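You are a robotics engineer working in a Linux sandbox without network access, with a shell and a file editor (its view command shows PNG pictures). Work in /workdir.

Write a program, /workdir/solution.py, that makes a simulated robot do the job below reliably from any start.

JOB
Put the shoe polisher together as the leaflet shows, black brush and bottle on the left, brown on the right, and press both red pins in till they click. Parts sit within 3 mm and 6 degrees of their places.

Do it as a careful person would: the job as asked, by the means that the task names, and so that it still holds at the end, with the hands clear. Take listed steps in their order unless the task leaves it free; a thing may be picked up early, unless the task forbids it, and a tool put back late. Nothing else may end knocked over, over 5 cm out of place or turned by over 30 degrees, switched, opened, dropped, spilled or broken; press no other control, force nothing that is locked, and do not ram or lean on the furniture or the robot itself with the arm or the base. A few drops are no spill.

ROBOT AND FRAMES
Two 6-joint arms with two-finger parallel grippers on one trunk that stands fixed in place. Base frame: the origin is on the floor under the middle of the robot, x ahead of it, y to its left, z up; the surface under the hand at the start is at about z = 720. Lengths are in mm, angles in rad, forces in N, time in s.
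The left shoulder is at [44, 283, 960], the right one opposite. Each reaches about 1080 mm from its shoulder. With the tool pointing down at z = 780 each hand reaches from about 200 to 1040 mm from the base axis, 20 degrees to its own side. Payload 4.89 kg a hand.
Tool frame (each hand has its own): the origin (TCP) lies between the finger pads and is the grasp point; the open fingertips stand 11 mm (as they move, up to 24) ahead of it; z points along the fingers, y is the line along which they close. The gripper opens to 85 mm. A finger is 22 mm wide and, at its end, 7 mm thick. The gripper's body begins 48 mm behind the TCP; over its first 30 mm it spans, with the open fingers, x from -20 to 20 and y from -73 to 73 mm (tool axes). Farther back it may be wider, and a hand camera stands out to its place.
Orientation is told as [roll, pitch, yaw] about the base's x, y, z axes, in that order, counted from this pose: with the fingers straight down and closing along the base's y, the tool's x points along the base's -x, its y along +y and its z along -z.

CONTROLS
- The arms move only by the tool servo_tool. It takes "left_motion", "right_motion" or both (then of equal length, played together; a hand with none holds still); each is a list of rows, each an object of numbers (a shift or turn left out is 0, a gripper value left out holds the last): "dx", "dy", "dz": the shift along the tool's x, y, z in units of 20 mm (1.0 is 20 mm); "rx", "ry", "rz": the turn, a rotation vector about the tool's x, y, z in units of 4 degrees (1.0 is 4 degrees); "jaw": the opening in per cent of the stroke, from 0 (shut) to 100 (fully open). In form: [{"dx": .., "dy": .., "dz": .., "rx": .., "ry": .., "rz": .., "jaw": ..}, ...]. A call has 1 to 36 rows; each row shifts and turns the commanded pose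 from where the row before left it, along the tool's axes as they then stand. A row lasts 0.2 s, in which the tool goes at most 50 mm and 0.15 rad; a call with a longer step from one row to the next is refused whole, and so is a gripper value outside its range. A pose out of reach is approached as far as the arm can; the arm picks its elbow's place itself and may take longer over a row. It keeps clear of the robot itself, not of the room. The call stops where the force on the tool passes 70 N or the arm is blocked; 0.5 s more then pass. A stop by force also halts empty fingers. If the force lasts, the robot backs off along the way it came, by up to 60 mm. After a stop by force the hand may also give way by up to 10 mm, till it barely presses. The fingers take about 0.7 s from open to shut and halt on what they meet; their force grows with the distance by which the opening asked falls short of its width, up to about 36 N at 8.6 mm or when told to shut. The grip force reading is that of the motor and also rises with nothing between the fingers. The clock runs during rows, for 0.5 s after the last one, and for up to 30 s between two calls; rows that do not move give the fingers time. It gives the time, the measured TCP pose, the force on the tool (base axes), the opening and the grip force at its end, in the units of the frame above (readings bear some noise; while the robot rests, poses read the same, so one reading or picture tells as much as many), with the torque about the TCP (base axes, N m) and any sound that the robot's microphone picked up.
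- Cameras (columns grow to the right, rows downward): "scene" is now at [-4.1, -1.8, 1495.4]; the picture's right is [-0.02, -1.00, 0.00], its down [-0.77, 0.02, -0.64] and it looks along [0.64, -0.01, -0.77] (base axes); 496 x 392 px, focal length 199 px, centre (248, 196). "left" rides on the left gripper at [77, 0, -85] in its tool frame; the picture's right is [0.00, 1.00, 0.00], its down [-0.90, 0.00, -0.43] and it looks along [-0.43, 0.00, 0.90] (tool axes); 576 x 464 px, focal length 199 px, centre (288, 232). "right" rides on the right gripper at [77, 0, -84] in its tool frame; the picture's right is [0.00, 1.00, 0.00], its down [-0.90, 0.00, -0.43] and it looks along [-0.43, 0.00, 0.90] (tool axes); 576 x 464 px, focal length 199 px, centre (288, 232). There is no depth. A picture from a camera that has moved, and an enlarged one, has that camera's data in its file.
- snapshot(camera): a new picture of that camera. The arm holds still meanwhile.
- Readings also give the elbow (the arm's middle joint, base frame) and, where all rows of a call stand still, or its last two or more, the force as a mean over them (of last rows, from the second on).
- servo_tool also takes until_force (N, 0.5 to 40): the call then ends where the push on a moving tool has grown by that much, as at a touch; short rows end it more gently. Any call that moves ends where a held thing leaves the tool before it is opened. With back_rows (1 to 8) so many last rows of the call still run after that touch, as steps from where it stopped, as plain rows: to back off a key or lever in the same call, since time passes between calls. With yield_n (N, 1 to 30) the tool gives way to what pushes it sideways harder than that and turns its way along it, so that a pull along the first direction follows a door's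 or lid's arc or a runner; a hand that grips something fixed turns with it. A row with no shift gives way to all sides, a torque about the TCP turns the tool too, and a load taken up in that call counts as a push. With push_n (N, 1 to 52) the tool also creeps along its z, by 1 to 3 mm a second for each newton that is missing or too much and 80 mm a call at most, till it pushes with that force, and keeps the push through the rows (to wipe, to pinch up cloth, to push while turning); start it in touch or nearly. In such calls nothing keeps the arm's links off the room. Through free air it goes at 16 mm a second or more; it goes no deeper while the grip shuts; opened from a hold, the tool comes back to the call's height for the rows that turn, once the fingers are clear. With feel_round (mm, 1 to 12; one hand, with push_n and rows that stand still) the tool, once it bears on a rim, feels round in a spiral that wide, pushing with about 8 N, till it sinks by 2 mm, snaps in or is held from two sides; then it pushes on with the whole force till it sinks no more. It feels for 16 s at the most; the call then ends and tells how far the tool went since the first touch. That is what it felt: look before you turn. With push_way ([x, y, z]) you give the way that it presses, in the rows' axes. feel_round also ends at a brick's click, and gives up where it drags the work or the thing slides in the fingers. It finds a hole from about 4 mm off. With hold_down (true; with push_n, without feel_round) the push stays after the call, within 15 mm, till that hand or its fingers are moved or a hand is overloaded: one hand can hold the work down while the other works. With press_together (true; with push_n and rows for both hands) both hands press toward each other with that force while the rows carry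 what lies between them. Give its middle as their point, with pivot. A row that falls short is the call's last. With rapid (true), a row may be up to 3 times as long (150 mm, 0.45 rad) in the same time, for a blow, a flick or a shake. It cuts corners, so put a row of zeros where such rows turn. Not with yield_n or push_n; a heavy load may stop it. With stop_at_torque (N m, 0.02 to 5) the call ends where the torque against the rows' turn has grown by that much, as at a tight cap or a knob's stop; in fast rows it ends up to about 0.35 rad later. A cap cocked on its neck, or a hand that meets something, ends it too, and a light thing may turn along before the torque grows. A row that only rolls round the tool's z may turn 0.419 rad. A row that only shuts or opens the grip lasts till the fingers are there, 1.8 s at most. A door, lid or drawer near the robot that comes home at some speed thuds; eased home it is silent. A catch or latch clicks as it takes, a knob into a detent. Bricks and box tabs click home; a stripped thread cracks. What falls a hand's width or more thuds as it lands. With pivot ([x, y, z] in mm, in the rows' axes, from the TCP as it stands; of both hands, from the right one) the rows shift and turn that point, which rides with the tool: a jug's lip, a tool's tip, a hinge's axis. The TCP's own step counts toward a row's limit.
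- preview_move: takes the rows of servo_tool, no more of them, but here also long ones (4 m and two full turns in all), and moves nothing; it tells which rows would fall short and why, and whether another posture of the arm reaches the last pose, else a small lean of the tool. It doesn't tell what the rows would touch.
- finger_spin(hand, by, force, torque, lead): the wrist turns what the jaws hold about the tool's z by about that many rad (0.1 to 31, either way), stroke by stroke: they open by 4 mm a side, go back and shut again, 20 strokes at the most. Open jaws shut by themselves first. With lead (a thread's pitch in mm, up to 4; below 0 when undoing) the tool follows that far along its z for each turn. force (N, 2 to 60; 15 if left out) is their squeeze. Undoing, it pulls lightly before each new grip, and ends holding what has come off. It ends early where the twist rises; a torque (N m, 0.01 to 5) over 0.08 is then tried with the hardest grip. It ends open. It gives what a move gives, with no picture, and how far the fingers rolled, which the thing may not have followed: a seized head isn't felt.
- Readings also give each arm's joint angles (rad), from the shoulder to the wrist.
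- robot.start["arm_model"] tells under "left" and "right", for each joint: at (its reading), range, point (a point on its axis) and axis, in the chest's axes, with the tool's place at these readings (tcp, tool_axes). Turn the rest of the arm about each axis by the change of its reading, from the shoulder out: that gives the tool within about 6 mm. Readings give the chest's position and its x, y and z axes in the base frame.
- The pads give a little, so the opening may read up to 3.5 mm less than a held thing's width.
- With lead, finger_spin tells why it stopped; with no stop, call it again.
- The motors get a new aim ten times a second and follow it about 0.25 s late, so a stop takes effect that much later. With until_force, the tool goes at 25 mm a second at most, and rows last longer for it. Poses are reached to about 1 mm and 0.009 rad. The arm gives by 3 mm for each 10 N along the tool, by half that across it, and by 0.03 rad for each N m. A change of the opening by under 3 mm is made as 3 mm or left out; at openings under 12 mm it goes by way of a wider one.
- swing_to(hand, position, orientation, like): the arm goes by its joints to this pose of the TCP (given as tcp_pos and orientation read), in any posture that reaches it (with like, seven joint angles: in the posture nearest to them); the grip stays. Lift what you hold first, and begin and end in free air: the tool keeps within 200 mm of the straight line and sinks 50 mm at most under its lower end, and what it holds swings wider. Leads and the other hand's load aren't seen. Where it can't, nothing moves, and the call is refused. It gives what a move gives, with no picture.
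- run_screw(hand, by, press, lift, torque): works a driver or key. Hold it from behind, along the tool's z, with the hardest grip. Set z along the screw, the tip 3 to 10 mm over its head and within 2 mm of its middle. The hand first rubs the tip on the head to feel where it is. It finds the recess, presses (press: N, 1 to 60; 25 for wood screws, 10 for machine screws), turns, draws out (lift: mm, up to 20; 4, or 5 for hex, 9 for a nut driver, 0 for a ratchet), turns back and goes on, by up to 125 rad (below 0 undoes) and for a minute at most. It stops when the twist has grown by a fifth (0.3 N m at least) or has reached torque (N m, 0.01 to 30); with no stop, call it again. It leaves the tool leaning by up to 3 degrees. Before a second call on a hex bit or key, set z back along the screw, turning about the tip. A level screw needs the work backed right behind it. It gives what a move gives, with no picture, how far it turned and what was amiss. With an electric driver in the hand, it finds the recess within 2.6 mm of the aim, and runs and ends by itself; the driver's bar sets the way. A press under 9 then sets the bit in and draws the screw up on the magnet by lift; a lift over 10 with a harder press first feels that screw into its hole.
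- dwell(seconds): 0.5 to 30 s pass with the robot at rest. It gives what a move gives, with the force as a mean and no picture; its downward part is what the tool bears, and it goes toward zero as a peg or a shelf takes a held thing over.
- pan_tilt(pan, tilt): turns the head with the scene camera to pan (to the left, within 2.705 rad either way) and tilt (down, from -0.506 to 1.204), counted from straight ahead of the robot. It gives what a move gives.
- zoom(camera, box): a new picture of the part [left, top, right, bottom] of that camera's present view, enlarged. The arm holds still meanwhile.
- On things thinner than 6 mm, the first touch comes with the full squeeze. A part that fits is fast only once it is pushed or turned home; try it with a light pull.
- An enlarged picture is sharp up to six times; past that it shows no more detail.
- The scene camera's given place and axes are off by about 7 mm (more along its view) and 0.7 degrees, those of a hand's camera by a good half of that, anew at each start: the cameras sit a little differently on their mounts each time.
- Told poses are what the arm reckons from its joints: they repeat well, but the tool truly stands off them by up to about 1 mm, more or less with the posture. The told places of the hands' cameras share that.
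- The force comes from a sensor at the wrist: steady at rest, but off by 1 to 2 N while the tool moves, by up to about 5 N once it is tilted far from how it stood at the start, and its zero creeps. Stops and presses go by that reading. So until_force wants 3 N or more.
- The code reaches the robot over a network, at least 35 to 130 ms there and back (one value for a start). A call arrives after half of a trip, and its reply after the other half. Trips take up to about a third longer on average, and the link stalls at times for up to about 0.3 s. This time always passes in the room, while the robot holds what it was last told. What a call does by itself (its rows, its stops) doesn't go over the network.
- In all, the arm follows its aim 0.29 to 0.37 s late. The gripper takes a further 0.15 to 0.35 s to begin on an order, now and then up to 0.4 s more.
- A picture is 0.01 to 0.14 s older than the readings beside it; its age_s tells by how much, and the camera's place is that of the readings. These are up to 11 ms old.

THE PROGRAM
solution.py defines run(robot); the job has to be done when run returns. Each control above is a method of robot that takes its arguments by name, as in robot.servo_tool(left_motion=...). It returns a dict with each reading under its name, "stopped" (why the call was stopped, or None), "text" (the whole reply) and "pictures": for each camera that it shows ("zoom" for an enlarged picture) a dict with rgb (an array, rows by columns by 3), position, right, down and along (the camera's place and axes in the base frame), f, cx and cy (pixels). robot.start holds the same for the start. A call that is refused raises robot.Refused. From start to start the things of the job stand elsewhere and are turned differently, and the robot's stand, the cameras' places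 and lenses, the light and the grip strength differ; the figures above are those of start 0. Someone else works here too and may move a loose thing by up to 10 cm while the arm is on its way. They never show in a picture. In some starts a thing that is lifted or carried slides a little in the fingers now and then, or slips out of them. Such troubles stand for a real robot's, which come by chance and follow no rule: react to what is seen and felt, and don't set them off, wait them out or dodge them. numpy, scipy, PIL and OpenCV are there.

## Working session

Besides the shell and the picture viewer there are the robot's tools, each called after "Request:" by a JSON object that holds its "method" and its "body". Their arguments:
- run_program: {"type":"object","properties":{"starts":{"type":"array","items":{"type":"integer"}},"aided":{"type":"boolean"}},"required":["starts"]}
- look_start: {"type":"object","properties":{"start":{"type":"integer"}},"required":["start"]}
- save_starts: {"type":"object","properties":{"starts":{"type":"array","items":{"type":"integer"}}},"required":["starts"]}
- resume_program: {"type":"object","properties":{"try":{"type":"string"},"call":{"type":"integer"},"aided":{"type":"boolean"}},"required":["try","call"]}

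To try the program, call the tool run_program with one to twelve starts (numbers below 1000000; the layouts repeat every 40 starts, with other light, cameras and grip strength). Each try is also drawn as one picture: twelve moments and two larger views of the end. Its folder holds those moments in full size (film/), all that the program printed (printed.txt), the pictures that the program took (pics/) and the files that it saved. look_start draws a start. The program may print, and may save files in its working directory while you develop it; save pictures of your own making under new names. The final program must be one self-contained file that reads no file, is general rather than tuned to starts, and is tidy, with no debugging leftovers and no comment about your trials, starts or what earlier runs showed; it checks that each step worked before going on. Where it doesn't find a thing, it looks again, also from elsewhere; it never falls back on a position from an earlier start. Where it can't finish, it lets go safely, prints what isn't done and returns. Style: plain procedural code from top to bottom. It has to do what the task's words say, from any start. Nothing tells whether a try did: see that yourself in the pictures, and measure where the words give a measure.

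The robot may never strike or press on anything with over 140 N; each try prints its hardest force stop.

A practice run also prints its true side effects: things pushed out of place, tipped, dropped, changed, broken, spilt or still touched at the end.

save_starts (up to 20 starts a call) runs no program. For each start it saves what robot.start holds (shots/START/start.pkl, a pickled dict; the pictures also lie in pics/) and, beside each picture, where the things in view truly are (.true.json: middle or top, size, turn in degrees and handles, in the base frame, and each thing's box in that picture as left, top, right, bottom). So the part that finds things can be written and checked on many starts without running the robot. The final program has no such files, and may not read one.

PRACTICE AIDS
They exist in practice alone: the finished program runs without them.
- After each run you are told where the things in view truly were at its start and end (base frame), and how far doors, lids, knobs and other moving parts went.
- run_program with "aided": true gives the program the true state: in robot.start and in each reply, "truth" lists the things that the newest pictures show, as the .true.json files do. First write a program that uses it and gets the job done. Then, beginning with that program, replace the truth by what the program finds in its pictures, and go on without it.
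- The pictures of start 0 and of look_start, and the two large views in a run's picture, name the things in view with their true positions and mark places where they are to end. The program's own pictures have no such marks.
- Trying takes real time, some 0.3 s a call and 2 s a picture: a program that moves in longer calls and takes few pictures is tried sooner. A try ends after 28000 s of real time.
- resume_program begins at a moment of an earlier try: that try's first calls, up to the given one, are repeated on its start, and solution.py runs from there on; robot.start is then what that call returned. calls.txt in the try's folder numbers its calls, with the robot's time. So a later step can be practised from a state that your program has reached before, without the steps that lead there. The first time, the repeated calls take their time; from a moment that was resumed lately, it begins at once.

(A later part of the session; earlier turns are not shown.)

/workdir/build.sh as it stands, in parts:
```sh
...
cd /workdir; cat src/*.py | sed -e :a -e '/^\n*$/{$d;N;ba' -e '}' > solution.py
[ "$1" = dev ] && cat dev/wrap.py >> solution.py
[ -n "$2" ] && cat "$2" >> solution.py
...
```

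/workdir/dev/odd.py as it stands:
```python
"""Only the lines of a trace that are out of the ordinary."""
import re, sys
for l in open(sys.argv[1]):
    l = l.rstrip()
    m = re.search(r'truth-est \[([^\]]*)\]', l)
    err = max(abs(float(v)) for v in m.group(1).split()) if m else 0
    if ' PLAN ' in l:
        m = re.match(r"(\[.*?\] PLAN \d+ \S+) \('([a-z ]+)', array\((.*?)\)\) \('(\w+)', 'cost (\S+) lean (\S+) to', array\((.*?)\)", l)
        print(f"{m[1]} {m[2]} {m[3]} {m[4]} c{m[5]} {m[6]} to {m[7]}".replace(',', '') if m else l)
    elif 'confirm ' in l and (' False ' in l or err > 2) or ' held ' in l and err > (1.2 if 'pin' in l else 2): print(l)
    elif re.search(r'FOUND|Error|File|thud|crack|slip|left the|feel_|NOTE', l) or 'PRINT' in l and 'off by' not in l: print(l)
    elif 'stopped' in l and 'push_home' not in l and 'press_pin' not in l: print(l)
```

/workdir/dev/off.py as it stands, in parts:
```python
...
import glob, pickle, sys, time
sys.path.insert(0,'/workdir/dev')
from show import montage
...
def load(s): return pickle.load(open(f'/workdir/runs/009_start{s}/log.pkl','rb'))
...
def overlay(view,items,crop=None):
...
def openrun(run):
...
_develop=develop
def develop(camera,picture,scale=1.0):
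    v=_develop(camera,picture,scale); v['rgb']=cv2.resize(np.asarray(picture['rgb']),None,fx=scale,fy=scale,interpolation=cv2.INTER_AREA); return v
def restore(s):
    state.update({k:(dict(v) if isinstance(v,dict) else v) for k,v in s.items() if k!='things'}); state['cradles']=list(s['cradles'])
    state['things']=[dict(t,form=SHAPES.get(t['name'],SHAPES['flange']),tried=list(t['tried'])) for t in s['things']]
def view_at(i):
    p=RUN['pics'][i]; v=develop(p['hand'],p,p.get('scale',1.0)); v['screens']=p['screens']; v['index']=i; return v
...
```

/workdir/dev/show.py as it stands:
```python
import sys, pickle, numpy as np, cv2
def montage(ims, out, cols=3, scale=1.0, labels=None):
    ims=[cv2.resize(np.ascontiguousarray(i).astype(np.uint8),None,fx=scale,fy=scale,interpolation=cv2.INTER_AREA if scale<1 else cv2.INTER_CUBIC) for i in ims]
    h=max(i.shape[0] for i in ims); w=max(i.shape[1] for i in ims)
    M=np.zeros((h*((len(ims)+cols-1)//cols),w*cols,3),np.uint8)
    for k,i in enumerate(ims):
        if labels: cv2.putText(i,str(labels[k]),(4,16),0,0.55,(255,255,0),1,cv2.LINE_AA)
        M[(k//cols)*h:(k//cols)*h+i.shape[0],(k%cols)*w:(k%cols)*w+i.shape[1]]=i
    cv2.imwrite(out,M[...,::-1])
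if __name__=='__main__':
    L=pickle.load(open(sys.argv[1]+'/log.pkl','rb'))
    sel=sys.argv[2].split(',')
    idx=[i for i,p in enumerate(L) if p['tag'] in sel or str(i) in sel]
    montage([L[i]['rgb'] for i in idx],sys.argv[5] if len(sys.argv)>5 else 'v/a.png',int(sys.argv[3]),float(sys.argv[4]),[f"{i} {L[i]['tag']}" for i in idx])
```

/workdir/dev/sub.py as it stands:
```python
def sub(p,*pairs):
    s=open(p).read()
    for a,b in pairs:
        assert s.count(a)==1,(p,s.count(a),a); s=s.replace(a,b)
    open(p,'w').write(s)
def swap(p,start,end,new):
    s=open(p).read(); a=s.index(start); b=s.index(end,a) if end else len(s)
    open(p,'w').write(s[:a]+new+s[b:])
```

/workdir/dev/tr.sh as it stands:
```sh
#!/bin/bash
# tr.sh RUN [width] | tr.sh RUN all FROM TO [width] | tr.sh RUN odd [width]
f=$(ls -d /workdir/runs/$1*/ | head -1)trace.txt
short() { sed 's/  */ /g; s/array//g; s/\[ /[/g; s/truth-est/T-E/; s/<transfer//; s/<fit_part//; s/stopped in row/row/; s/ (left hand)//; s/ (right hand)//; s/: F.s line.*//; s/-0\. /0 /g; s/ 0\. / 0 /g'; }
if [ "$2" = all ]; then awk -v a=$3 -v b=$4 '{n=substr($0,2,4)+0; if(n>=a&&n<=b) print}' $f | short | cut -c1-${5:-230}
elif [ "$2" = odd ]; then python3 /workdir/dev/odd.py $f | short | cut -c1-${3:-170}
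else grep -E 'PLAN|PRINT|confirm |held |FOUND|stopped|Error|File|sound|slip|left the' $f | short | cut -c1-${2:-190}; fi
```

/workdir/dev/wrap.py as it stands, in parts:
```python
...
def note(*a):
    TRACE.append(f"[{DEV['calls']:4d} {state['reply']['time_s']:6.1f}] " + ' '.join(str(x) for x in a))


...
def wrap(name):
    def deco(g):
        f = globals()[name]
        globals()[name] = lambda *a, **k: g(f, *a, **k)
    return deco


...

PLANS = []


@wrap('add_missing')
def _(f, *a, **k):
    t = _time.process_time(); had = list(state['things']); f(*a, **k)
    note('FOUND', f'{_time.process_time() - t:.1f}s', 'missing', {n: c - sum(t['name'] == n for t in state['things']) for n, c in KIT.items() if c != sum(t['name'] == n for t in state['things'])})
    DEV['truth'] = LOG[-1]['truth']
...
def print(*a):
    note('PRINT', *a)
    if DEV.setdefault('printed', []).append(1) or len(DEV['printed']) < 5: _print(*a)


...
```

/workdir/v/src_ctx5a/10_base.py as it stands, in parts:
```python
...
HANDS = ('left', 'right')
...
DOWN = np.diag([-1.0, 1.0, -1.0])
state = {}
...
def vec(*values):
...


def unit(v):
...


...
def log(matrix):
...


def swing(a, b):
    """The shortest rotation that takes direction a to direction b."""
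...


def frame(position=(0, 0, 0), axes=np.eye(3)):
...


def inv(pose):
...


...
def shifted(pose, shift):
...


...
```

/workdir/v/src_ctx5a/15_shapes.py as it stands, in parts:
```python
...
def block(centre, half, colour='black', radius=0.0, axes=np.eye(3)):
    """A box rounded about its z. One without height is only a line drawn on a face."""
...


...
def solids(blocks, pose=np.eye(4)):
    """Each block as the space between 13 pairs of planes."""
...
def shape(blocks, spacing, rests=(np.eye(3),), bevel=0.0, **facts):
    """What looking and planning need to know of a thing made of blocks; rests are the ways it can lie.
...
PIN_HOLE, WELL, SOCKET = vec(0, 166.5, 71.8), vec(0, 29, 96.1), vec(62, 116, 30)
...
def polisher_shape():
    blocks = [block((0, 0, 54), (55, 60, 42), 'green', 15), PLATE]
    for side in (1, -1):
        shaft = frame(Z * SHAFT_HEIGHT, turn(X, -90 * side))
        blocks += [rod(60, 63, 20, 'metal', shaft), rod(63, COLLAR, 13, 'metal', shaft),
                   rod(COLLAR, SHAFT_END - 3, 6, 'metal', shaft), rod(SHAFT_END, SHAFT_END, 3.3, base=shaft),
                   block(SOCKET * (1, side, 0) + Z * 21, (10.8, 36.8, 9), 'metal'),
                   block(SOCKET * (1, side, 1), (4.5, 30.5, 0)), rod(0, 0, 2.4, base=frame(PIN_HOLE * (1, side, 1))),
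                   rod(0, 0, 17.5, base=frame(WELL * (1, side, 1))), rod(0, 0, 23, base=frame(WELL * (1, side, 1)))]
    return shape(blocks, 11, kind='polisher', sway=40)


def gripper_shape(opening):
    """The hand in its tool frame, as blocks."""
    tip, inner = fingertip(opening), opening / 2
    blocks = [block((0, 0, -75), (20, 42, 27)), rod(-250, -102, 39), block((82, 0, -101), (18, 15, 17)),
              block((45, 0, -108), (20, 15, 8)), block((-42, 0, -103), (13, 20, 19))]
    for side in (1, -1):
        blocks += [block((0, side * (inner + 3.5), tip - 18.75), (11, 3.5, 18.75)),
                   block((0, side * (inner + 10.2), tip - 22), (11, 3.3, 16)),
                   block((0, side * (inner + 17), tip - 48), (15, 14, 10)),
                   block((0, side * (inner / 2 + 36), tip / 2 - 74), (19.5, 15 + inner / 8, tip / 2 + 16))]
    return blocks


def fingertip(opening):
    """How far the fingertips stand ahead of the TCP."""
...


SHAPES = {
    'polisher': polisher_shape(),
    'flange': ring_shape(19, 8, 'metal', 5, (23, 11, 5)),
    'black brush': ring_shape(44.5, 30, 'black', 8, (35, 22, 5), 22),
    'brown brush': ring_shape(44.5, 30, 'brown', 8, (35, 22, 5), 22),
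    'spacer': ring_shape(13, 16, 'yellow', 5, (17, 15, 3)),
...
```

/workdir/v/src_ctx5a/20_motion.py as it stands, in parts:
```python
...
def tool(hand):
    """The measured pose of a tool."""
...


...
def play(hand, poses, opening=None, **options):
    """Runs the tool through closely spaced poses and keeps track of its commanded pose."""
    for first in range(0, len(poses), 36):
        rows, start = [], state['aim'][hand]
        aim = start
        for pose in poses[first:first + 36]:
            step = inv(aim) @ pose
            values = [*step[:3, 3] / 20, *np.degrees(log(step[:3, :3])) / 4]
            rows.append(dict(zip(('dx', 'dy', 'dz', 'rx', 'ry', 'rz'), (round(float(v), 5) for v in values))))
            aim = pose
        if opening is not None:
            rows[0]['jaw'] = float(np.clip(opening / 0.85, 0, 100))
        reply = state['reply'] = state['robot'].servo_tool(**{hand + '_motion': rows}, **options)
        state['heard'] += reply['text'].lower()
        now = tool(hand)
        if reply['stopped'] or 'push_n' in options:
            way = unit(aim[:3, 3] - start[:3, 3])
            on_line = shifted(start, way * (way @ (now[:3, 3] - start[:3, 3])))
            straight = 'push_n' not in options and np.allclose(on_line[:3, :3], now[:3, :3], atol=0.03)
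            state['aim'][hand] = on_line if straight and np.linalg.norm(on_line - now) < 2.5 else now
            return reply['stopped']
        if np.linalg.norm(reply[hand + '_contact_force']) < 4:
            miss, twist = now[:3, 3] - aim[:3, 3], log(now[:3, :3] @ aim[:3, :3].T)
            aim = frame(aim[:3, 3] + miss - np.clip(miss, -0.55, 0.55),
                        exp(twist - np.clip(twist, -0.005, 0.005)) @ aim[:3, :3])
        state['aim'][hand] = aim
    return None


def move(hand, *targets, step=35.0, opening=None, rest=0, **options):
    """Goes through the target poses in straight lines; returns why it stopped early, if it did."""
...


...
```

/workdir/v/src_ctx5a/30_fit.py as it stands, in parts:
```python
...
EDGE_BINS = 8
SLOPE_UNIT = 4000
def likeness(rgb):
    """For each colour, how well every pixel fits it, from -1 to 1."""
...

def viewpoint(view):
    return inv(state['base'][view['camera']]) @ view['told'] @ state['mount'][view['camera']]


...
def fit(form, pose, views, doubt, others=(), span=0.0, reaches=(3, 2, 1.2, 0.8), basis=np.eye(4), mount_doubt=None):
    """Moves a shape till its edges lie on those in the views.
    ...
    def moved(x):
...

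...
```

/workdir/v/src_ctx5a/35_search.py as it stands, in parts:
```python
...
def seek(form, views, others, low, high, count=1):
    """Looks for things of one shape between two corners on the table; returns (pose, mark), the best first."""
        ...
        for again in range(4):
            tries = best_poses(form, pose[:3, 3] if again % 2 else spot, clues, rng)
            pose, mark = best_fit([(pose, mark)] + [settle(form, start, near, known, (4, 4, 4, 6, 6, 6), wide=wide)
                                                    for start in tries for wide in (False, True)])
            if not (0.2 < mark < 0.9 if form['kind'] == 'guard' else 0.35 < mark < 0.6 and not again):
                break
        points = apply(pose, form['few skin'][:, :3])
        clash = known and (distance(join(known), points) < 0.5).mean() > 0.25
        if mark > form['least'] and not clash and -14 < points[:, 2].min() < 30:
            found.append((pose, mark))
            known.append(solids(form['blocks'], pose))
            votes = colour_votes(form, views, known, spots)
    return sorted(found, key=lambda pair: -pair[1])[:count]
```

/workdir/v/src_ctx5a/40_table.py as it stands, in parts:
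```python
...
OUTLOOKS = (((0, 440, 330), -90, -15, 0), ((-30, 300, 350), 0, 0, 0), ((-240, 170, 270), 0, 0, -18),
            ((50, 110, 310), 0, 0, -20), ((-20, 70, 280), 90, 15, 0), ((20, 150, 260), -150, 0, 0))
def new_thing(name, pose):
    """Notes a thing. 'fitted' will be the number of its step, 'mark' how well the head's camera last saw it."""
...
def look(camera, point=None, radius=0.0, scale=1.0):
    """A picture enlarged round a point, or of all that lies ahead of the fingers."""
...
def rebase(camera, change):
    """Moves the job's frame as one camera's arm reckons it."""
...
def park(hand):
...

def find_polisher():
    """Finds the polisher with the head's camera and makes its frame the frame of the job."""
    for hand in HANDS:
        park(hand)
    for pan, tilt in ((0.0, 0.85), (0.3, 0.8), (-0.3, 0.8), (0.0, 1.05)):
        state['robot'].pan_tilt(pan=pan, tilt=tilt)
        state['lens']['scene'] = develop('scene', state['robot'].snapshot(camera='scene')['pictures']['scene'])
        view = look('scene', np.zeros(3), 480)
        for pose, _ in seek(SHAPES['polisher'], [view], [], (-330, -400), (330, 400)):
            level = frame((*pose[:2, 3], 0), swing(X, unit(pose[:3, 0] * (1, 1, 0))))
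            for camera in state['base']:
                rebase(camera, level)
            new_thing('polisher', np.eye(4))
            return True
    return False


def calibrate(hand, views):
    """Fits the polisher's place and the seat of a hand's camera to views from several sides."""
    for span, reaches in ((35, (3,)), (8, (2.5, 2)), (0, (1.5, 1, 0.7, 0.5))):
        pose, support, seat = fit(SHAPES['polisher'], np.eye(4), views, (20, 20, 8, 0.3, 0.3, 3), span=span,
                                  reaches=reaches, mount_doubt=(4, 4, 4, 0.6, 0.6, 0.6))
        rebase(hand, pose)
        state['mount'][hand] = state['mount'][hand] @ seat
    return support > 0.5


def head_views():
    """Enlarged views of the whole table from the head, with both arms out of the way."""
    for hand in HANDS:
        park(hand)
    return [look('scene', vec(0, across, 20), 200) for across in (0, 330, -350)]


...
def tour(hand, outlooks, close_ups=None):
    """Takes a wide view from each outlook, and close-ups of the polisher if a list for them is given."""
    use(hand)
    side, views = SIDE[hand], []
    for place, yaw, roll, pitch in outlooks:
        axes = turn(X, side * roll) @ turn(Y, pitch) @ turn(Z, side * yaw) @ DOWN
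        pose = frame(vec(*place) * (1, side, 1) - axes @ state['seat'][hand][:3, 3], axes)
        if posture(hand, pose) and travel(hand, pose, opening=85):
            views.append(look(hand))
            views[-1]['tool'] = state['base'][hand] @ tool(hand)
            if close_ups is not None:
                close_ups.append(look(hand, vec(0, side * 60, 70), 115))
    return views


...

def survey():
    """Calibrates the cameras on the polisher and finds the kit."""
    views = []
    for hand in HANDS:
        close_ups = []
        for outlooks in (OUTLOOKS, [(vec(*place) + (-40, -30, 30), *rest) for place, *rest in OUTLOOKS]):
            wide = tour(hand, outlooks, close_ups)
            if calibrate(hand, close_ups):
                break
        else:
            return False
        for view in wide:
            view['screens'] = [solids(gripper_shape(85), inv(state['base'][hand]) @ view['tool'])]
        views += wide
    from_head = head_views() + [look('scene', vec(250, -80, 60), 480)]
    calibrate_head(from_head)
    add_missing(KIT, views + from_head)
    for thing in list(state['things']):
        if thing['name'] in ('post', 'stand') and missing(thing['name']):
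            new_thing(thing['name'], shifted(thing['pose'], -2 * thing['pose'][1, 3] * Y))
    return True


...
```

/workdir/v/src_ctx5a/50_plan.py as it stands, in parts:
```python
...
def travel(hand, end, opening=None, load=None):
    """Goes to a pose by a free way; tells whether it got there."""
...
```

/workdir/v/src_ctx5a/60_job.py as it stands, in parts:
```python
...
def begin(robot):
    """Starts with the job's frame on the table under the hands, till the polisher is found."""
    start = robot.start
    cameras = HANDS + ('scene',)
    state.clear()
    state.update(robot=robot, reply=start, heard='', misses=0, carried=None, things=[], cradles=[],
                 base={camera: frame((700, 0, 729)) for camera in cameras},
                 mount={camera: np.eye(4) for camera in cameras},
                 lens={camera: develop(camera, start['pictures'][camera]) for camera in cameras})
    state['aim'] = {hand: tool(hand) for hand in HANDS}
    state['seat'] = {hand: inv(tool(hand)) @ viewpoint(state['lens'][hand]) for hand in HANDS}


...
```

View /workdir/v/a.png

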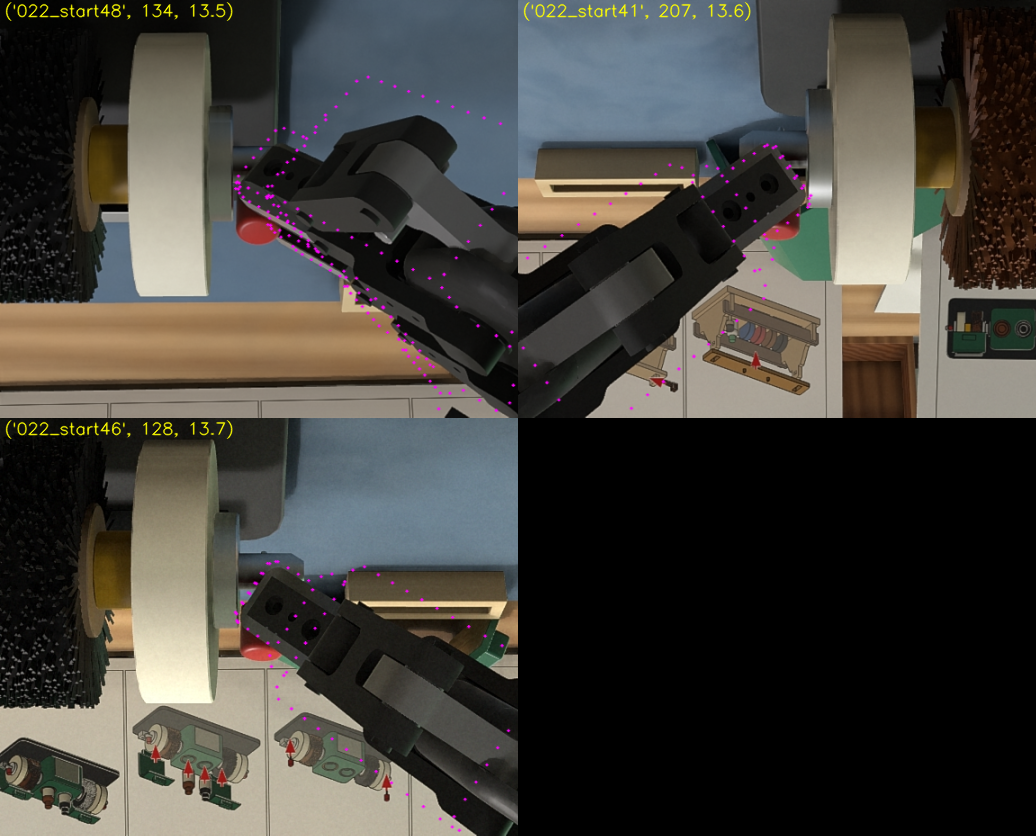

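```bash
cd /workdir && export OMP_NUM_THREADS=1 && cat > v/e.py <<'E'
import sys; sys.path.insert(0,'/workdir/dev')
from sub import *
sub('src/15_shapes.py',
("""                   block((0, side * (inner + 17), tip - 48), (15, 14, 10)),
""","""                   block((0, side * (inner + 17), tip - 48), (15, 14, 10)),
                   block((0, side * (inner / 4 + 53), -62 - inner / 2), (12, 12, 12)),
"""),
("return shape(blocks, 11, kind='polisher', sway=40)","return shape(blocks, 11, kind='polisher', sway=40, least=0.42)"))
sub('src/20_motion.py',
("""        state['heard'] += reply['text'].lower()
""","""        state['heard'] += reply['text'].lower()
        if 'left the tool' in reply['text']:
            state['reply'] = state['robot'].dwell(seconds=1.0)
"""))
swap('src/30_fit.py','def develop(','def viewpoint(','''def optics(camera, picture, scale=1.0):
    """The camera of a picture."""
    axes = np.array([picture['right'], picture['down'], picture['along']]).T
    return {'camera': camera, 'told': frame(picture['position'], Rotation.from_matrix(axes).as_matrix()),
            'f': scale * picture['f'], 'centre': scale * vec(picture['cx'], picture['cy']) - 0.5,
            'limit': np.rint(scale * vec(*np.shape(picture['rgb'])[1::-1])) - 1}


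def develop(camera, picture, scale=1.0):
    """Turns a picture into a view: its camera, its colours, its gradients and its edge strength by direction."""
    rgb = cv2.resize(np.asarray(picture['rgb'], np.float32), None, fx=scale, fy=scale, interpolation=cv2.INTER_AREA)
    soft = cv2.GaussianBlur(np.sqrt(rgb + 4), (0, 0), 1.0)
    slope = [cv2.Sobel(soft, -1, *order, ksize=1, scale=0.5) for order in ((1, 0), (0, 1))]
    xx, xy, yy = ((slope[a] * slope[b]).sum(2) for a, b in ((0, 0), (0, 1), (1, 1)))
    across = [np.sqrt(np.maximum(c * c * xx + 2 * c * s * xy + s * s * yy, 0))
              for c, s in ((float(np.cos(a)), float(np.sin(a))) for a in np.arange(EDGE_BINS) * np.pi / EDGE_BINS)]
    edges = [np.clip((across[k] - 2 * across[k - EDGE_BINS // 2] - 0.1) / 0.4, 0, 1) for k in range(EDGE_BINS)]
    return {**optics(camera, picture, scale), 'slope': [(SLOPE_UNIT * layer).astype(np.int16) for layer in slope],
            'edges': np.array(edges, np.float16), 'colours': likeness(rgb), 'screens': []}


''')
sub('src/35_search.py',
("""        if mark > form['least'] and not clash and -14 < points[:, 2].min() < 30:
""","""        grounded = -14 < points[:, 2].min() < 30 or form['kind'] == 'polisher' and abs(pose[2, 3]) < 50
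        if mark > form['least'] and grounded and not clash:
"""))
swap('src/40_table.py','def find_polisher(','def calibrate(','''def first_views():
    """One view after the other of the whole table: from the head, turned several ways, and then from high hands."""
    for pan, tilt in ((0.0, 0.85), (0.3, 0.8), (-0.3, 0.8), (0.0, 0.95)):
        state['robot'].pan_tilt(pan=pan, tilt=tilt)
        state['lens']['scene'] = optics('scene', state['robot'].snapshot(camera='scene')['pictures']['scene'])
        yield look('scene', np.zeros(3), 480)
    for hand in HANDS:
        yield from tour(hand, [((-150, 80, 470), 0, 0, -10)])


def find_polisher():
    """Finds the polisher and makes its frame the frame of the job."""
    for hand in HANDS:
        park(hand)
    for view in first_views():
        for pose, _ in seek(SHAPES['polisher'], [view], [], (-330, -400), (330, 400)):
            level = frame((*pose[:2, 3], 0), swing(X, unit(pose[:3, 0] * (1, 1, 0))))
            for camera in state['base']:
                rebase(camera, level)
            new_thing('polisher', np.eye(4))
            return True
    return False


''')
swap('src/40_table.py','def survey(','    from_head = head_views()','''def calibration_tour(hand):
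    """Calibrates a hand's camera, if need be on a second round; returns the wide views, or none if it failed."""
    close_ups = []
    for outlooks in (OUTLOOKS, [(vec(*place) + (-40, -30, 30), *rest) for place, *rest in OUTLOOKS]):
        views = tour(hand, outlooks, close_ups)
        if calibrate(hand, close_ups):
            for view in views:
                view['screens'] = [solids(gripper_shape(85), inv(state['base'][hand]) @ view['tool'])]
            return views
    return []


def survey():
    """Calibrates the cameras on the polisher and finds the kit."""
    views = []
    for hand in HANDS:
        more = calibration_tour(hand)
        if not more:
            return False
        views += more
''')
sub('src/60_job.py',("lens={camera: develop(camera,","lens={camera: optics(camera,"))
E
python3 v/e.py && cat > v/t.py <<'E'
exec(open('/workdir/dev/off.py').read())
import glob,os
seen=set()
for d in sorted(glob.glob('/workdir/runs/01[6-9]_*')+glob.glob('/workdir/runs/02[02]_*'))[::-1]:
    r=os.path.basename(d)
    if not os.path.exists(d+'/log.pkl'): continue
    try: openrun(r+'/..' if 0 else r)
    except Exception as e: print(r,e); continue
    P=RUN['pics']
    if not P or 'find_polisher' not in P[0]['tag']: continue
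    for i in range(len(P)):
        if 'find_polisher' not in P[i]['tag']: break
        restore(P[i]['state']); v=view_at(i); t=time.time()
        out=seek(SHAPES['polisher'],[v],[],(-330,-400),(330,400))
        tr=RUN['end']['base']['left'][:3,3]-state['base']['scene'][:3,3]
        print(r,i,[(p[:3,3].round(0),round(m,2)) for p,m in out],'true',tr.round(0),f'{time.time()-t:.1f}s')
E
timeout 550 python3 v/t.py
```

```text
022_start51 0 [(array([63., 79., -1.]), 0.7)] true [49. 79.  1.] 0.3s
022_start49 0 [(array([68., 30.,  4.]), 0.72)] true [50. 30.  2.] 0.3s
022_start48 0 [(array([  16., -102.,    2.]), 0.73)] true [  -0. -121.    1.] 0.5s
022_start47 0 [(array([  41., -130.,  -14.]), 0.61)] true [0. 0. 0.] 0.5s
022_start47 1 [(array([  44., -132.,  -13.]), 0.62)] true [0. 0. 0.] 0.8s
022_start47 2 [(array([  41., -128.,  -15.]), 0.6)] true [0. 0. 0.] 1.2s
022_start47 3 [(array([  31., -129.,  -11.]), 0.58)] true [0. 0. 0.] 1.0s
022_start46 0 [(array([-46., -62.,   7.]), 0.74)] true [-52. -70.   1.] 0.3s
022_start44 0 [(array([-102.,   15.,   -0.]), 0.7)] true [-100.   30.    2.] 0.3s
022_start41 0 [(array([15., 36., -1.]), 0.75)] true [ 0. 29.  2.] 0.5s
022_start19 0 [(array([111.,  -7.,  -0.]), 0.67)] true [ 99. -20.   1.] 0.5s
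020_start18 0 [(array([ -55., -130.,   -2.]), 0.69)] true [ -50. -120.    2.] 0.3s
020_start17 0 [(array([-52., -23.,   4.]), 0.74)] true [-50. -20.   1.] 0.3s
020_start16 0 [(array([58.,  6., -4.]), 0.72)] true [49. 30.  6.] 0.3s
020_start15 0 [(array([ 6., 34., -4.]), 0.71)] true [-0. 29.  2.] 0.3s
020_start14 0 [(array([107.,  92.,   0.]), 0.67)] true [101.  78.  -1.] 0.5s
020_start13 0 [(array([ -96., -117.,   12.]), 0.7)] true [ -99. -120.    1.] 0.3s
020_start12 0 [(array([-86., -56.,  -2.]), 0.75)] true [-101.  -70.    1.] 0.3s
020_start10 0 [(array([-5., 78., -5.]), 0.74)] true [-2. 80.  3.] 0.3s
019_start9 0 [(array([ 45.,  36., -11.]), 0.71)] true [50. 30.  1.] 0.3s
019_start5 0 [(array([58., 76.,  1.]), 0.69)] true [51. 80.  1.] 0.3s
019_start3 0 [(array([-57.,  30., -12.]), 0.73)] true [-50.  29.   2.] 0.3s
019_start3 1 [(array([-57.,  27., -14.]), 0.7)] true [-50.  29.   2.] 0.3s
019_start11 0 [(array([50., 65., -5.]), 0.71)] true [50. 79.  3.] 0.3s
019_start10 0 [(array([-4., 78., -5.]), 0.75)] true [-1. 80.  2.] 0.3s
019_start0 0 [(array([-118.,  -75.,   -2.]), 0.67)] true [-99. -70.   1.] 1.3s
018_start8 0 [(array([  15., -127.,   -3.]), 0.71)] true [  -0. -121.    1.] 0.5s
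018_start7 0 [(array([  44., -125.,   -0.]), 0.67)] true [  49. -121.    1.] 0.5s
018_start6 0 [(array([-55., -70.,  -2.]), 0.73)] true [-51. -70.   0.] 0.2s
018_start4 0 [(array([-94.,  24., -14.]), 0.72)] true [-100.   30.    1.] 0.3s
018_start3 0 [(array([-57.,  30., -12.]), 0.72)] true [-50.  29.   2.] 0.3s
018_start12 0 [(array([-85., -56.,  -3.]), 0.74)] true [-101.  -70.    1.] 0.3s
018_start1 0 [(array([ 6., 43., -9.]), 0.73)] true [ 0. 30.  2.] 0.5s
018_start0 0 [(array([-118.,  -75.,   -2.]), 0.67)] true [-100.  -70.    1.] 1.2s
016_start7 0 [(array([  44., -125.,   -0.]), 0.67)] true [  49. -121.    1.] 0.5s
016_start4 0 [(array([-94.,  24., -14.]), 0.71)] true [-100.   30.    1.] 0.2s
016_start1 0 [(array([ 6., 43., -9.]), 0.72)] true [ 0. 30.  2.] 0.5s
016_start0 0 [(array([-110.,  -76.,   -7.]), 0.72)] true [-100.  -70.    1.] 0.3s
```

```bash
cd /workdir && export OMP_NUM_THREADS=1 && cat > v/t.py <<'E'
exec(open('/workdir/dev/off.py').read())
import glob,os
for d in sorted(glob.glob('/workdir/runs/019_*')+glob.glob('/workdir/runs/02[02]_*'))[::-1]:
    r=os.path.basename(d)
    if not os.path.exists(d+'/log.pkl'): continue
    RUN=pickle.load(open(d+'/log.pkl','rb')); s=RUN['end']
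    if s['M'] is None: continue
    print(r,*[ (s['base'][h][:3,3]-s['M']).round(1) for h in HANDS], *[np.degrees(log(s['base'][h][:3,:3])).round(2) for h in HANDS], *[s['mount'][h][:3,3].round(1) for h in HANDS])
E
timeout 550 python3 v/t.py
```

```text
022_start51 [-1.4 -0.7  1.3] [-0.8  0.9  0.9] [-0.02 -0.06 -0.21] [0.07 0.09 0.03] [-2.1 -1.5  2.3] [-1.7 -4.9 -5.3]
022_start49 [-0.5 -0.2  2.2] [-0.2  1.4  1.6] [-0.01  0.03 -0.02] [0.01 0.   0.27] [ -2.3  -0.6 -14. ] [-2.3  1.7  2. ]
022_start48 [-0.9 -1.8  1.4] [-0.7 -1.2 -1.5] [-0.09 -0.09 -0.12] [-0.07 -0.04 -0.06] [0.1 1.8 2.1] [-5.  -0.1 -0.9]
022_start46 [-2.4 -0.3  1.4] [-0.6  0.1  0.4] [ 0.09  0.13 -0.12] [ 0.08 -0.01 -0.07] [  1.6   1.2 -11.6] [-0.8  1.6 -3.9]
022_start44 [-0.4 -0.3  1.5] [-0.6  0.9  0.7] [-0.06 -0.01 -0.09] [-0.07  0.02  0.05] [ 0.5 -3.9  1.4] [-0.2 -0.5  2. ]
022_start41 [ 0.1 -1.   2.2] [-0.7 -1.   0.2] [-0.08 -0.04 -0.04] [ 0.08  0.04 -0.07] [ 3.9 -0.7  5.3] [ 1.1 -3.9  2.4]
022_start19 [-1.2 -0.4  1.3] [-1.3  0.8  0.3] [-0.    0.01 -0.05] [0.02 0.18 0.09] [ 2.5 -2.6  7.2] [-2.9  3.2  2.5]
020_start18 [ 0.3 -0.3  2. ] [-0.8  1.3  1.6] [-0.09 -0.05 -0.03] [ 0.05 -0.07  0.11] [1.2 1.4 3. ] [-1.   1.7 -2.3]
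020_start17 [ 0.3 -0.1  1.2] [-0.2  0.6  0.1] [-0.06  0.01  0.01] [0.01 0.11 0.2 ] [-3.  -0.3  5.8] [-2.9  1.4 -1.9]
020_start16 [-1.4 -0.1  6.1] [ 0.8 -0.2 -0. ] [-0.27 -0.04 -0.25] [-0.08  0.15 -0.04] [ 2.2  6.3 -1.1] [-2.7  0.7  3.6]
020_start15 [-0.3 -0.7  2. ] [ 0.2 -1.3 -1.7] [-0.05 -0.05 -0.09] [-0.03  0.12  0.04] [-3.5  2.3 -5. ] [ 2.4 -1.8 -1.4]
020_start14 [ 1.  -1.8 -0.8] [-0.7  0.1 -0.1] [-0.09 -0.15  0.16] [-0.02  0.02 -0.12] [-1.1 -9.3 -0.1] [-0.9 -1.2  2.7]
020_start13 [1.  0.4 0.9] [-1.3  1.3  1.3] [-0.08 -0.01  0.14] [0.06 0.03 0.03] [-3.7  1.3  3.7] [-2.9 -0.3  0.7]
020_start12 [-0.8  0.   0.6] [-1.  -0.8 -0.7] [0.04 0.06 0.07] [-0.05  0.05 -0.06] [-0.3  3.2  0.8] [-1.1 -1.   5.8]
020_start10 [-1.5 -0.1  2.9] [ 0.1  0.9 -0.2] [-0.04 -0.03 -0.18] [ 0.05  0.07 -0.12] [  1.2   3.9 -11.1] [1.4 0.5 1.5]
019_start9 [ 0.1 -0.3  1. ] [ 0.4 -0.2  1.6] [-0.    0.01  0.01] [0.09 0.07 0.04] [-3.5 -0.  -1.7] [-3.8 -2.9 -3.2]
019_start5 [ 0.5 -0.4  1. ] [0.3 0.3 1.2] [-0.09  0.02  0.08] [ 0.06 -0.03  0.02] [ 0.9 -2.3 -7.7] [1.4 1.6 5.2]
019_start3 [ 0.3 -0.7  2.2] [-0.2 -1.1  0.8] [-0.05 -0.07  0.03] [ 0.09  0.05 -0.08] [ 2.1  5.2 -3.8] [-1.1  0.5  0.4]
019_start11 [-0.2 -0.5  3. ] [ 0.  -1.2  1.1] [ 0.01 -0.07 -0.13] [0.05 0.06 0.01] [ 1.5  4.7 -6.5] [ 3.   6.1 -5.5]
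019_start10 [-1.1 -0.2  2.3] [-0.6  0.9  1.8] [-0.02  0.01 -0.06] [-0.01  0.03  0.05] [  1.    3.5 -10.7] [ 1.3  2.  -0. ]
019_start0 [ 0.6 -0.1  0.9] [ 0.7 -0.2  0.5] [-0.01 -0.03  0.03] [0.01 0.07 0.05] [-4.   3.  -3.9] [3.8 3.6 2.2]
```

```bash
cd /workdir && export OMP_NUM_THREADS=1 && cat > v/t.py <<'E'
exec(open('/workdir/dev/off.py').read())
def cal(run,hand,show=False):
    openrun(run); P=RUN['pics']
    idx=[i for i,p in enumerate(P[:40]) if p['hand']==hand and p['tag'].startswith('tour')][1::2]
    restore(P[idx[-1]]['state']); M=RUN['end']['M']
    V=[view_at(i) for i in idx]
    for rep in range(4):
        for span, reaches in ((35, (3,)), (8, (2.5, 2)), (0, (1.5, 1, 0.7, 0.5)))[rep>0:]:
            pose, support, seat = fit(SHAPES['polisher'], np.eye(4), V, (20, 20, 8, 0.3, 0.3, 3), span=span, reaches=reaches, mount_doubt=(4, 4, 4, 0.6, 0.6, 0.6))
            rebase(hand, pose); state['mount'][hand] = state['mount'][hand] @ seat
            print(run,hand,rep,span,len(V),(state['base'][hand][:3,3]-M).round(1),state['mount'][hand][:3,3].round(1),np.degrees(log(state['mount'][hand][:3,:3])).round(2),round(support,3))
        if show and rep==0: montage([overlay(v,[(SHAPES['polisher'],np.eye(4))]) for v in V],'/workdir/v/a.png',3,0.7,[str(i) for i in idx])
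cal('020_start16','left',True); cal('020_start10','left')
E
timeout 550 python3 v/t.py
```

```text
020_start16 left 0 35 6 [-2.5 -1.1  7.8] [ 1.6  8.5 -4.6] [ 0.27 -0.35  1.13] 0.619
020_start16 left 0 8 6 [-1.3 -0.1  5.2] [ 2.3  6.1 -0.5] [ 0.19 -0.4   0.92] 0.848
020_start16 left 0 0 6 [-1.4 -0.1  6.1] [ 2.2  6.3 -1.1] [ 0.17 -0.4   0.97] 0.723
020_start16 left 1 8 6 [-1.3 -0.2  5.2] [ 2.2  5.9 -0.6] [ 0.14 -0.39  0.93] 0.852
020_start16 left 1 0 6 [-1.4 -0.2  6.2] [ 2.2  6.4 -1.1] [ 0.17 -0.4   0.97] 0.72
020_start16 left 2 8 6 [-1.3 -0.2  5.2] [ 2.2  5.9 -0.6] [ 0.14 -0.39  0.94] 0.852
020_start16 left 2 0 6 [-1.4 -0.2  6.2] [ 2.2  6.4 -1.1] [ 0.17 -0.4   0.97] 0.72
020_start16 left 3 8 6 [-1.3 -0.2  5.2] [ 2.2  5.9 -0.6] [ 0.14 -0.39  0.94] 0.852
020_start16 left 3 0 6 [-1.4 -0.2  6.2] [ 2.2  6.4 -1.1] [ 0.17 -0.4   0.97] 0.721
020_start10 left 0 35 6 [-1.4 -0.1  2.5] [  0.9   3.7 -10.6] [-0.15 -0.19  0.16] 0.649
020_start10 left 0 8 6 [-1.3 -0.   2.7] [  1.1   3.6 -10.9] [-0.17 -0.19  0.12] 0.922
020_start10 left 0 0 6 [-1.5 -0.1  2.9] [  1.2   3.9 -11.1] [-0.16 -0.22  0.17] 0.839
020_start10 left 1 8 6 [-1.3 -0.   2.8] [  1.1   3.6 -10.9] [-0.17 -0.2   0.12] 0.923
020_start10 left 1 0 6 [-1.5 -0.1  2.9] [  1.2   3.9 -11.1] [-0.16 -0.22  0.17] 0.839
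020_start10 left 2 8 6 [-1.3 -0.   2.8] [  1.1   3.6 -10.9] [-0.17 -0.2   0.12] 0.923
020_start10 left 2 0 6 [-1.5 -0.1  2.9] [  1.2   3.9 -11.1] [-0.16 -0.22  0.17] 0.839
020_start10 left 3 8 6 [-1.3 -0.   2.8] [  1.1   3.6 -10.9] [-0.17 -0.2   0.12] 0.923
020_start10 left 3 0 6 [-1.5 -0.1  2.9] [  1.2   3.9 -11.1] [-0.16 -0.22  0.17] 0.839
```

View /workdir/v/a.png

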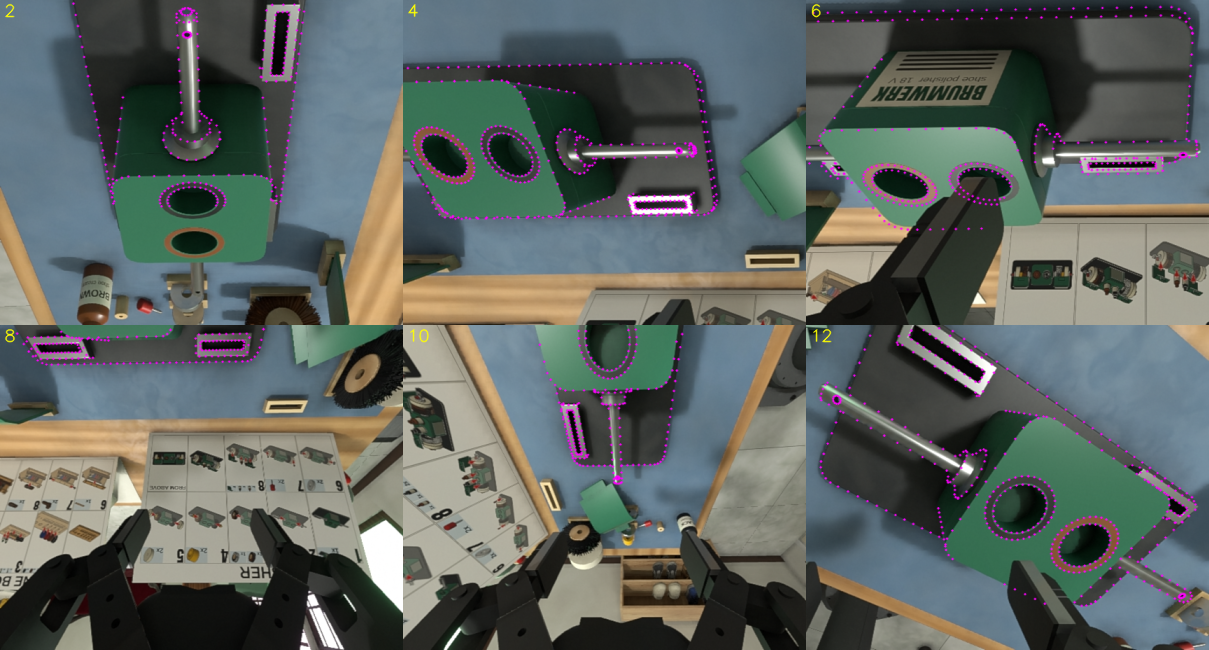

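```bash
cd /workdir && export OMP_NUM_THREADS=1 && cat > v/t.py <<'E'
exec(open('/workdir/dev/off.py').read())
def cal(run,hand,show=False):
    openrun(run); P=RUN['pics']
    idx=[i for i,p in enumerate(P[:40]) if p['hand']==hand and p['tag'].startswith('tour')][1::2]
    M=RUN['end']['M']
    V=[view_at(i) for i in idx]
    for out in range(len(V)+1):
        restore(P[idx[-1]]['state'])
        calibrate(hand,[v for k,v in enumerate(V) if k!=out])
        print(run,hand,'without',out,(state['base'][hand][:3,3]-M).round(1),state['mount'][hand][:3,3].round(1),np.degrees(log(state['mount'][hand][:3,:3])).round(2))
    for v,i in zip(V,idx):
        p,s,_=fit(SHAPES['polisher'],np.eye(4),[v],(3,3,3,.5,.5,.5),reaches=(2.5,1.5,1,.7)); print(i,p[:3,3].round(1),np.degrees(log(p[:3,:3])).round(2),round(s,2),P[i].get('age_s'))
cal('020_start16','left',True); cal('020_start10','left')
E
timeout 550 python3 v/t.py; dev/tr.sh 020_start16 all 0 32 170
```

```text
020_start16 left without 0 [0.1 0.5 1.5] [1.1 2.6 1.7] [-0.19 -0.08  0.75]
020_start16 left without 1 [-1.2 -0.   5.8] [ 3.2  6.7 -1.2] [ 0.21 -0.58  0.61]
020_start16 left without 2 [-1.3 -0.1  6.3] [ 2.2  6.3 -1.2] [ 0.16 -0.39  0.96]
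020_start16 left without 3 [-1.6 -0.2  4.3] [2.2 6.  0.5] [ 0.25 -0.41  1.04]
020_start16 left without 4 [-1.3 -0.3  4.7] [ 2.2  6.2 -0. ] [ 0.25 -0.39  1.  ]
020_start16 left without 5 [-0.4  0.   4.1] [1.8 4.1 1. ] [ 0.04 -0.3   0.69]
020_start16 left without 6 [-1.4 -0.1  6.1] [ 2.2  6.3 -1.1] [ 0.17 -0.4   0.97]
2 [0.1 0.7 0.2] [ 0.2  -0.09  0.01] 0.91 0.119
4 [-0.1  0.6  0.5] [0.11 0.12 0.04] 0.81 0.136
6 [-0.8  0.3 -1.5] [0.31 0.34 0.04] 0.76 0.12
8 [-0.1  2.1 -0.6] [0.05 0.2  0.02] 0.92 0.138
10 [-0.3  0.2 -0.8] [0.02 0.41 0.19] 0.86 0.135
12 [ 0.  -0.2 -0.1] [-0.11 -0.05 -0.03] 0.88 0.11
020_start10 left without 0 [-0.7  0.2  1.4] [  0.8   2.  -10.1] [-0.37 -0.08  0.02]
020_start10 left without 1 [-1.1  0.1  1.8] [  1.6   3.4 -10.3] [-0.11 -0.27 -0.03]
020_start10 left without 2 [-1.5  0.   3.4] [  1.1   3.9 -11.4] [-0.18 -0.21  0.17]
020_start10 left without 3 [-1.8 -0.1  2.5] [  1.2   3.8 -10.5] [-0.14 -0.23  0.23]
020_start10 left without 4 [-1.5 -0.2  2.8] [  1.1   3.9 -11. ] [-0.14 -0.21  0.19]
020_start10 left without 5 [-1.2  0.   2.5] [  0.8   3.7 -10.6] [-0.15 -0.16  0.12]
020_start10 left without 6 [-1.5 -0.1  2.9] [  1.2   3.9 -11.1] [-0.16 -0.22  0.17]
2 [0.1 0.4 0.3] [ 0.05 -0.02  0.02] 0.93 0.031
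4 [-0.2  0.3  0.5] [ 0.02  0.14 -0.  ] 0.86 0.05
6 [-0.6  0.2 -0.5] [0.11 0.31 0.05] 0.79 0.057
8 [ 0.1  1.  -0.1] [ 0.08  0.09 -0.02] 0.97 0.028
10 [0.  0.2 0.3] [-0.02  0.26  0.08] 0.94 0.046
12 [-0. -0. -0.] [-0.03  0.   -0.01] 0.91 0.05
[1 3.5] l travel<park<find_polisher 13 rows p [-300.4 599.5 370.5] miss [-0.4 -0.5 -0.5] F [0.1, -0.6, 0.3] gap 85.1 
[2 7.0] r travel<park<find_polisher 14 rows p [-300.5 -600.2 370.8] miss [-0.5 -0.2 -0.2] F [0.8, 0.1, -0.2] gap 85.1 
[5 7.0] look 0 scene find_polisher<_run_code<_run_module_as_main
[6 12.7] l travel<tour<survey 16 rows jaw85 p [-0.4 343.2 267.1] miss [0.1 -0.5 0 ] F [0.2, -0.1, -0.2] gap 85.1 
[7 12.7] look 1 left tour<survey<_run_code
[8 12.7] look 2 left tour<survey<_run_code
[9 17.1] l travel<tour<survey 16 rows jaw85 p [46.2 299.6 263.8] miss [-0.4 0.1 -0.6] F [-0.1, -0.2, 0.2] gap 85.1 
[10 17.1] look 3 left tour<survey<_run_code
[11 17.1] look 4 left tour<survey<_run_code
[12 20.0] l travel<tour<survey 9 rows jaw85 p [-141. 169.6 212. ] miss [-0.4 0.1 -0.2] F [-0.3, -1.4, 0.4] gap 85.1 
[13 20.0] look 5 left tour<survey<_run_code
[14 20.0] look 6 left tour<survey<_run_code
[15 23.5] l travel<tour<survey 11 rows jaw85 p [150.9 108.5 256. ] miss [-0.5 -1. 0.3] F [-0.7, -1.4, 0.3] gap 85.1 
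[16 23.5] look 7 left tour<survey<_run_code
[17 23.5] look 8 left tour<survey<_run_code
[18 27.8] l travel<tour<survey 16 rows jaw85 p [-19.9 165.3 217.3] miss [-0.4 -0.9 0.2] F [-0.3, 0.6, 0.4] gap 85.1 
[19 27.8] look 9 left tour<survey<_run_code
[20 27.8] look 10 left tour<survey<_run_code
[22 37.1] l travel<tour<survey 37 rows jaw85 p [-46.6 112.4 174.1] miss [0. 0.2 -0.3] F [0.4, 0.2, 0.2] gap 85.1 
[23 37.1] look 11 left tour<survey<_run_code
[24 37.1] look 12 left tour<survey<_run_code
[25 43.4] l travel<park<use 24 rows p [-350. 567.4 367.4] miss [0.9 0.5 -0.4] F [0.2, -0.4, -0.6] gap 85.1 
[26 47.3] r travel<tour<survey 16 rows jaw85 p [0.5 -344.5 268.1] miss [0.1 0.2 0.2] F [0.8, -2.8, -1.4] gap 85.1 
[27 47.3] look 13 right tour<survey<_run_code
[28 47.3] look 14 right tour<survey<_run_code
[29 51.7] r travel<tour<survey 16 rows jaw85 p [46.5 -301.1 266. ] miss [0.5 -0.7 0.6] F [-0.2, 0.2, 0.4] gap 85.1 
[30 51.7] look 15 right tour<survey<_run_code
[31 51.7] look 16 right tour<survey<_run_code
[32 54.6] r travel<tour<survey 9 rows jaw85 p [-141.5 -170.9 213.2] miss [0 -0.5 0.2] F [0.3, 0.3, 1.3] gap 85.1 
```

```bash
cd /workdir && export OMP_NUM_THREADS=1 && cat > v/e.py <<'E'
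import sys; sys.path.insert(0,'/workdir/dev')
from sub import *
swap('src/40_table.py','def calibrate(','def head_views(','''def mask_own_hand(hand, views):
    """Notes anew where the open hand is in its own views, once the job's frame has moved."""
    for view in views:
        pose = inv(state['base'][hand]) @ view['told'] @ inv(state['seat'][hand])
        view['screens'] = [solids(gripper_shape(85), pose)]


def calibrate(hand, views, height_doubt):
    """Fits the polisher's place and the seat of a hand's camera to views from several sides."""
    for span, reaches in ((35, (3,)), (8, (2.5, 2)), (0, (1.5, 1, 0.7, 0.5))):
        pose, support, seat = fit(SHAPES['polisher'], np.eye(4), views, (20, 20, height_doubt, 0.3, 0.3, 3), span=span,
                                  reaches=reaches, mount_doubt=(4, 4, 4, 0.6, 0.6, 0.6))
        rebase(hand, pose)
        mask_own_hand(hand, views)
        state['mount'][hand] = state['mount'][hand] @ seat
    return support > 0.5


def feel_height(hand):
    """Corrects the polisher's height, which pictures tell least well, by a light touch on its top."""
    touch, error = frame((-36, 0, WELL[2] + fingertip(0)), DOWN), np.inf
    if travel(hand, shifted(touch, 25 * Z), opening=0) and move(hand, shifted(touch, -14 * Z), step=2.5, until_force=5):
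        play(hand, [state['aim'][hand]] * 4, push_n=4)
        error = tool(hand)[2, 3] - touch[2, 3]
    move(hand, shifted(state['aim'][hand], 70 * Z))
    if abs(error) < 10:
        rebase(hand, frame(error * Z))
    return abs(error) < 10


''')
sub('src/40_table.py',
("""            views[-1]['tool'] = state['base'][hand] @ tool(hand)
""",""),
("""        if calibrate(hand, close_ups):
            for view in views:
                view['screens'] = [solids(gripper_shape(85), inv(state['base'][hand]) @ view['tool'])]
            return views
""","""        if calibrate(hand, close_ups, 8):
            if feel_height(hand):
                calibrate(hand, close_ups, 0.05)
            mask_own_hand(hand, views)
            return views
"""))
sub('dev/wrap.py',("PLANS = []\n","""PLANS = []


@wrap('calibrate')
def _(f, hand, *a):
    out = f(hand, *a); note('NOTE calib', hand, out, state['base'][hand][:3, 3], state['mount'][hand][:3, 3]); return out
"""))
E
python3 v/e.py && cat > v/x.py <<'E'

def MAIN(robot):
    begin(robot); find_polisher(); survey()
E
./build.sh dev v/x.py
```

```text
2220 solution.py
```

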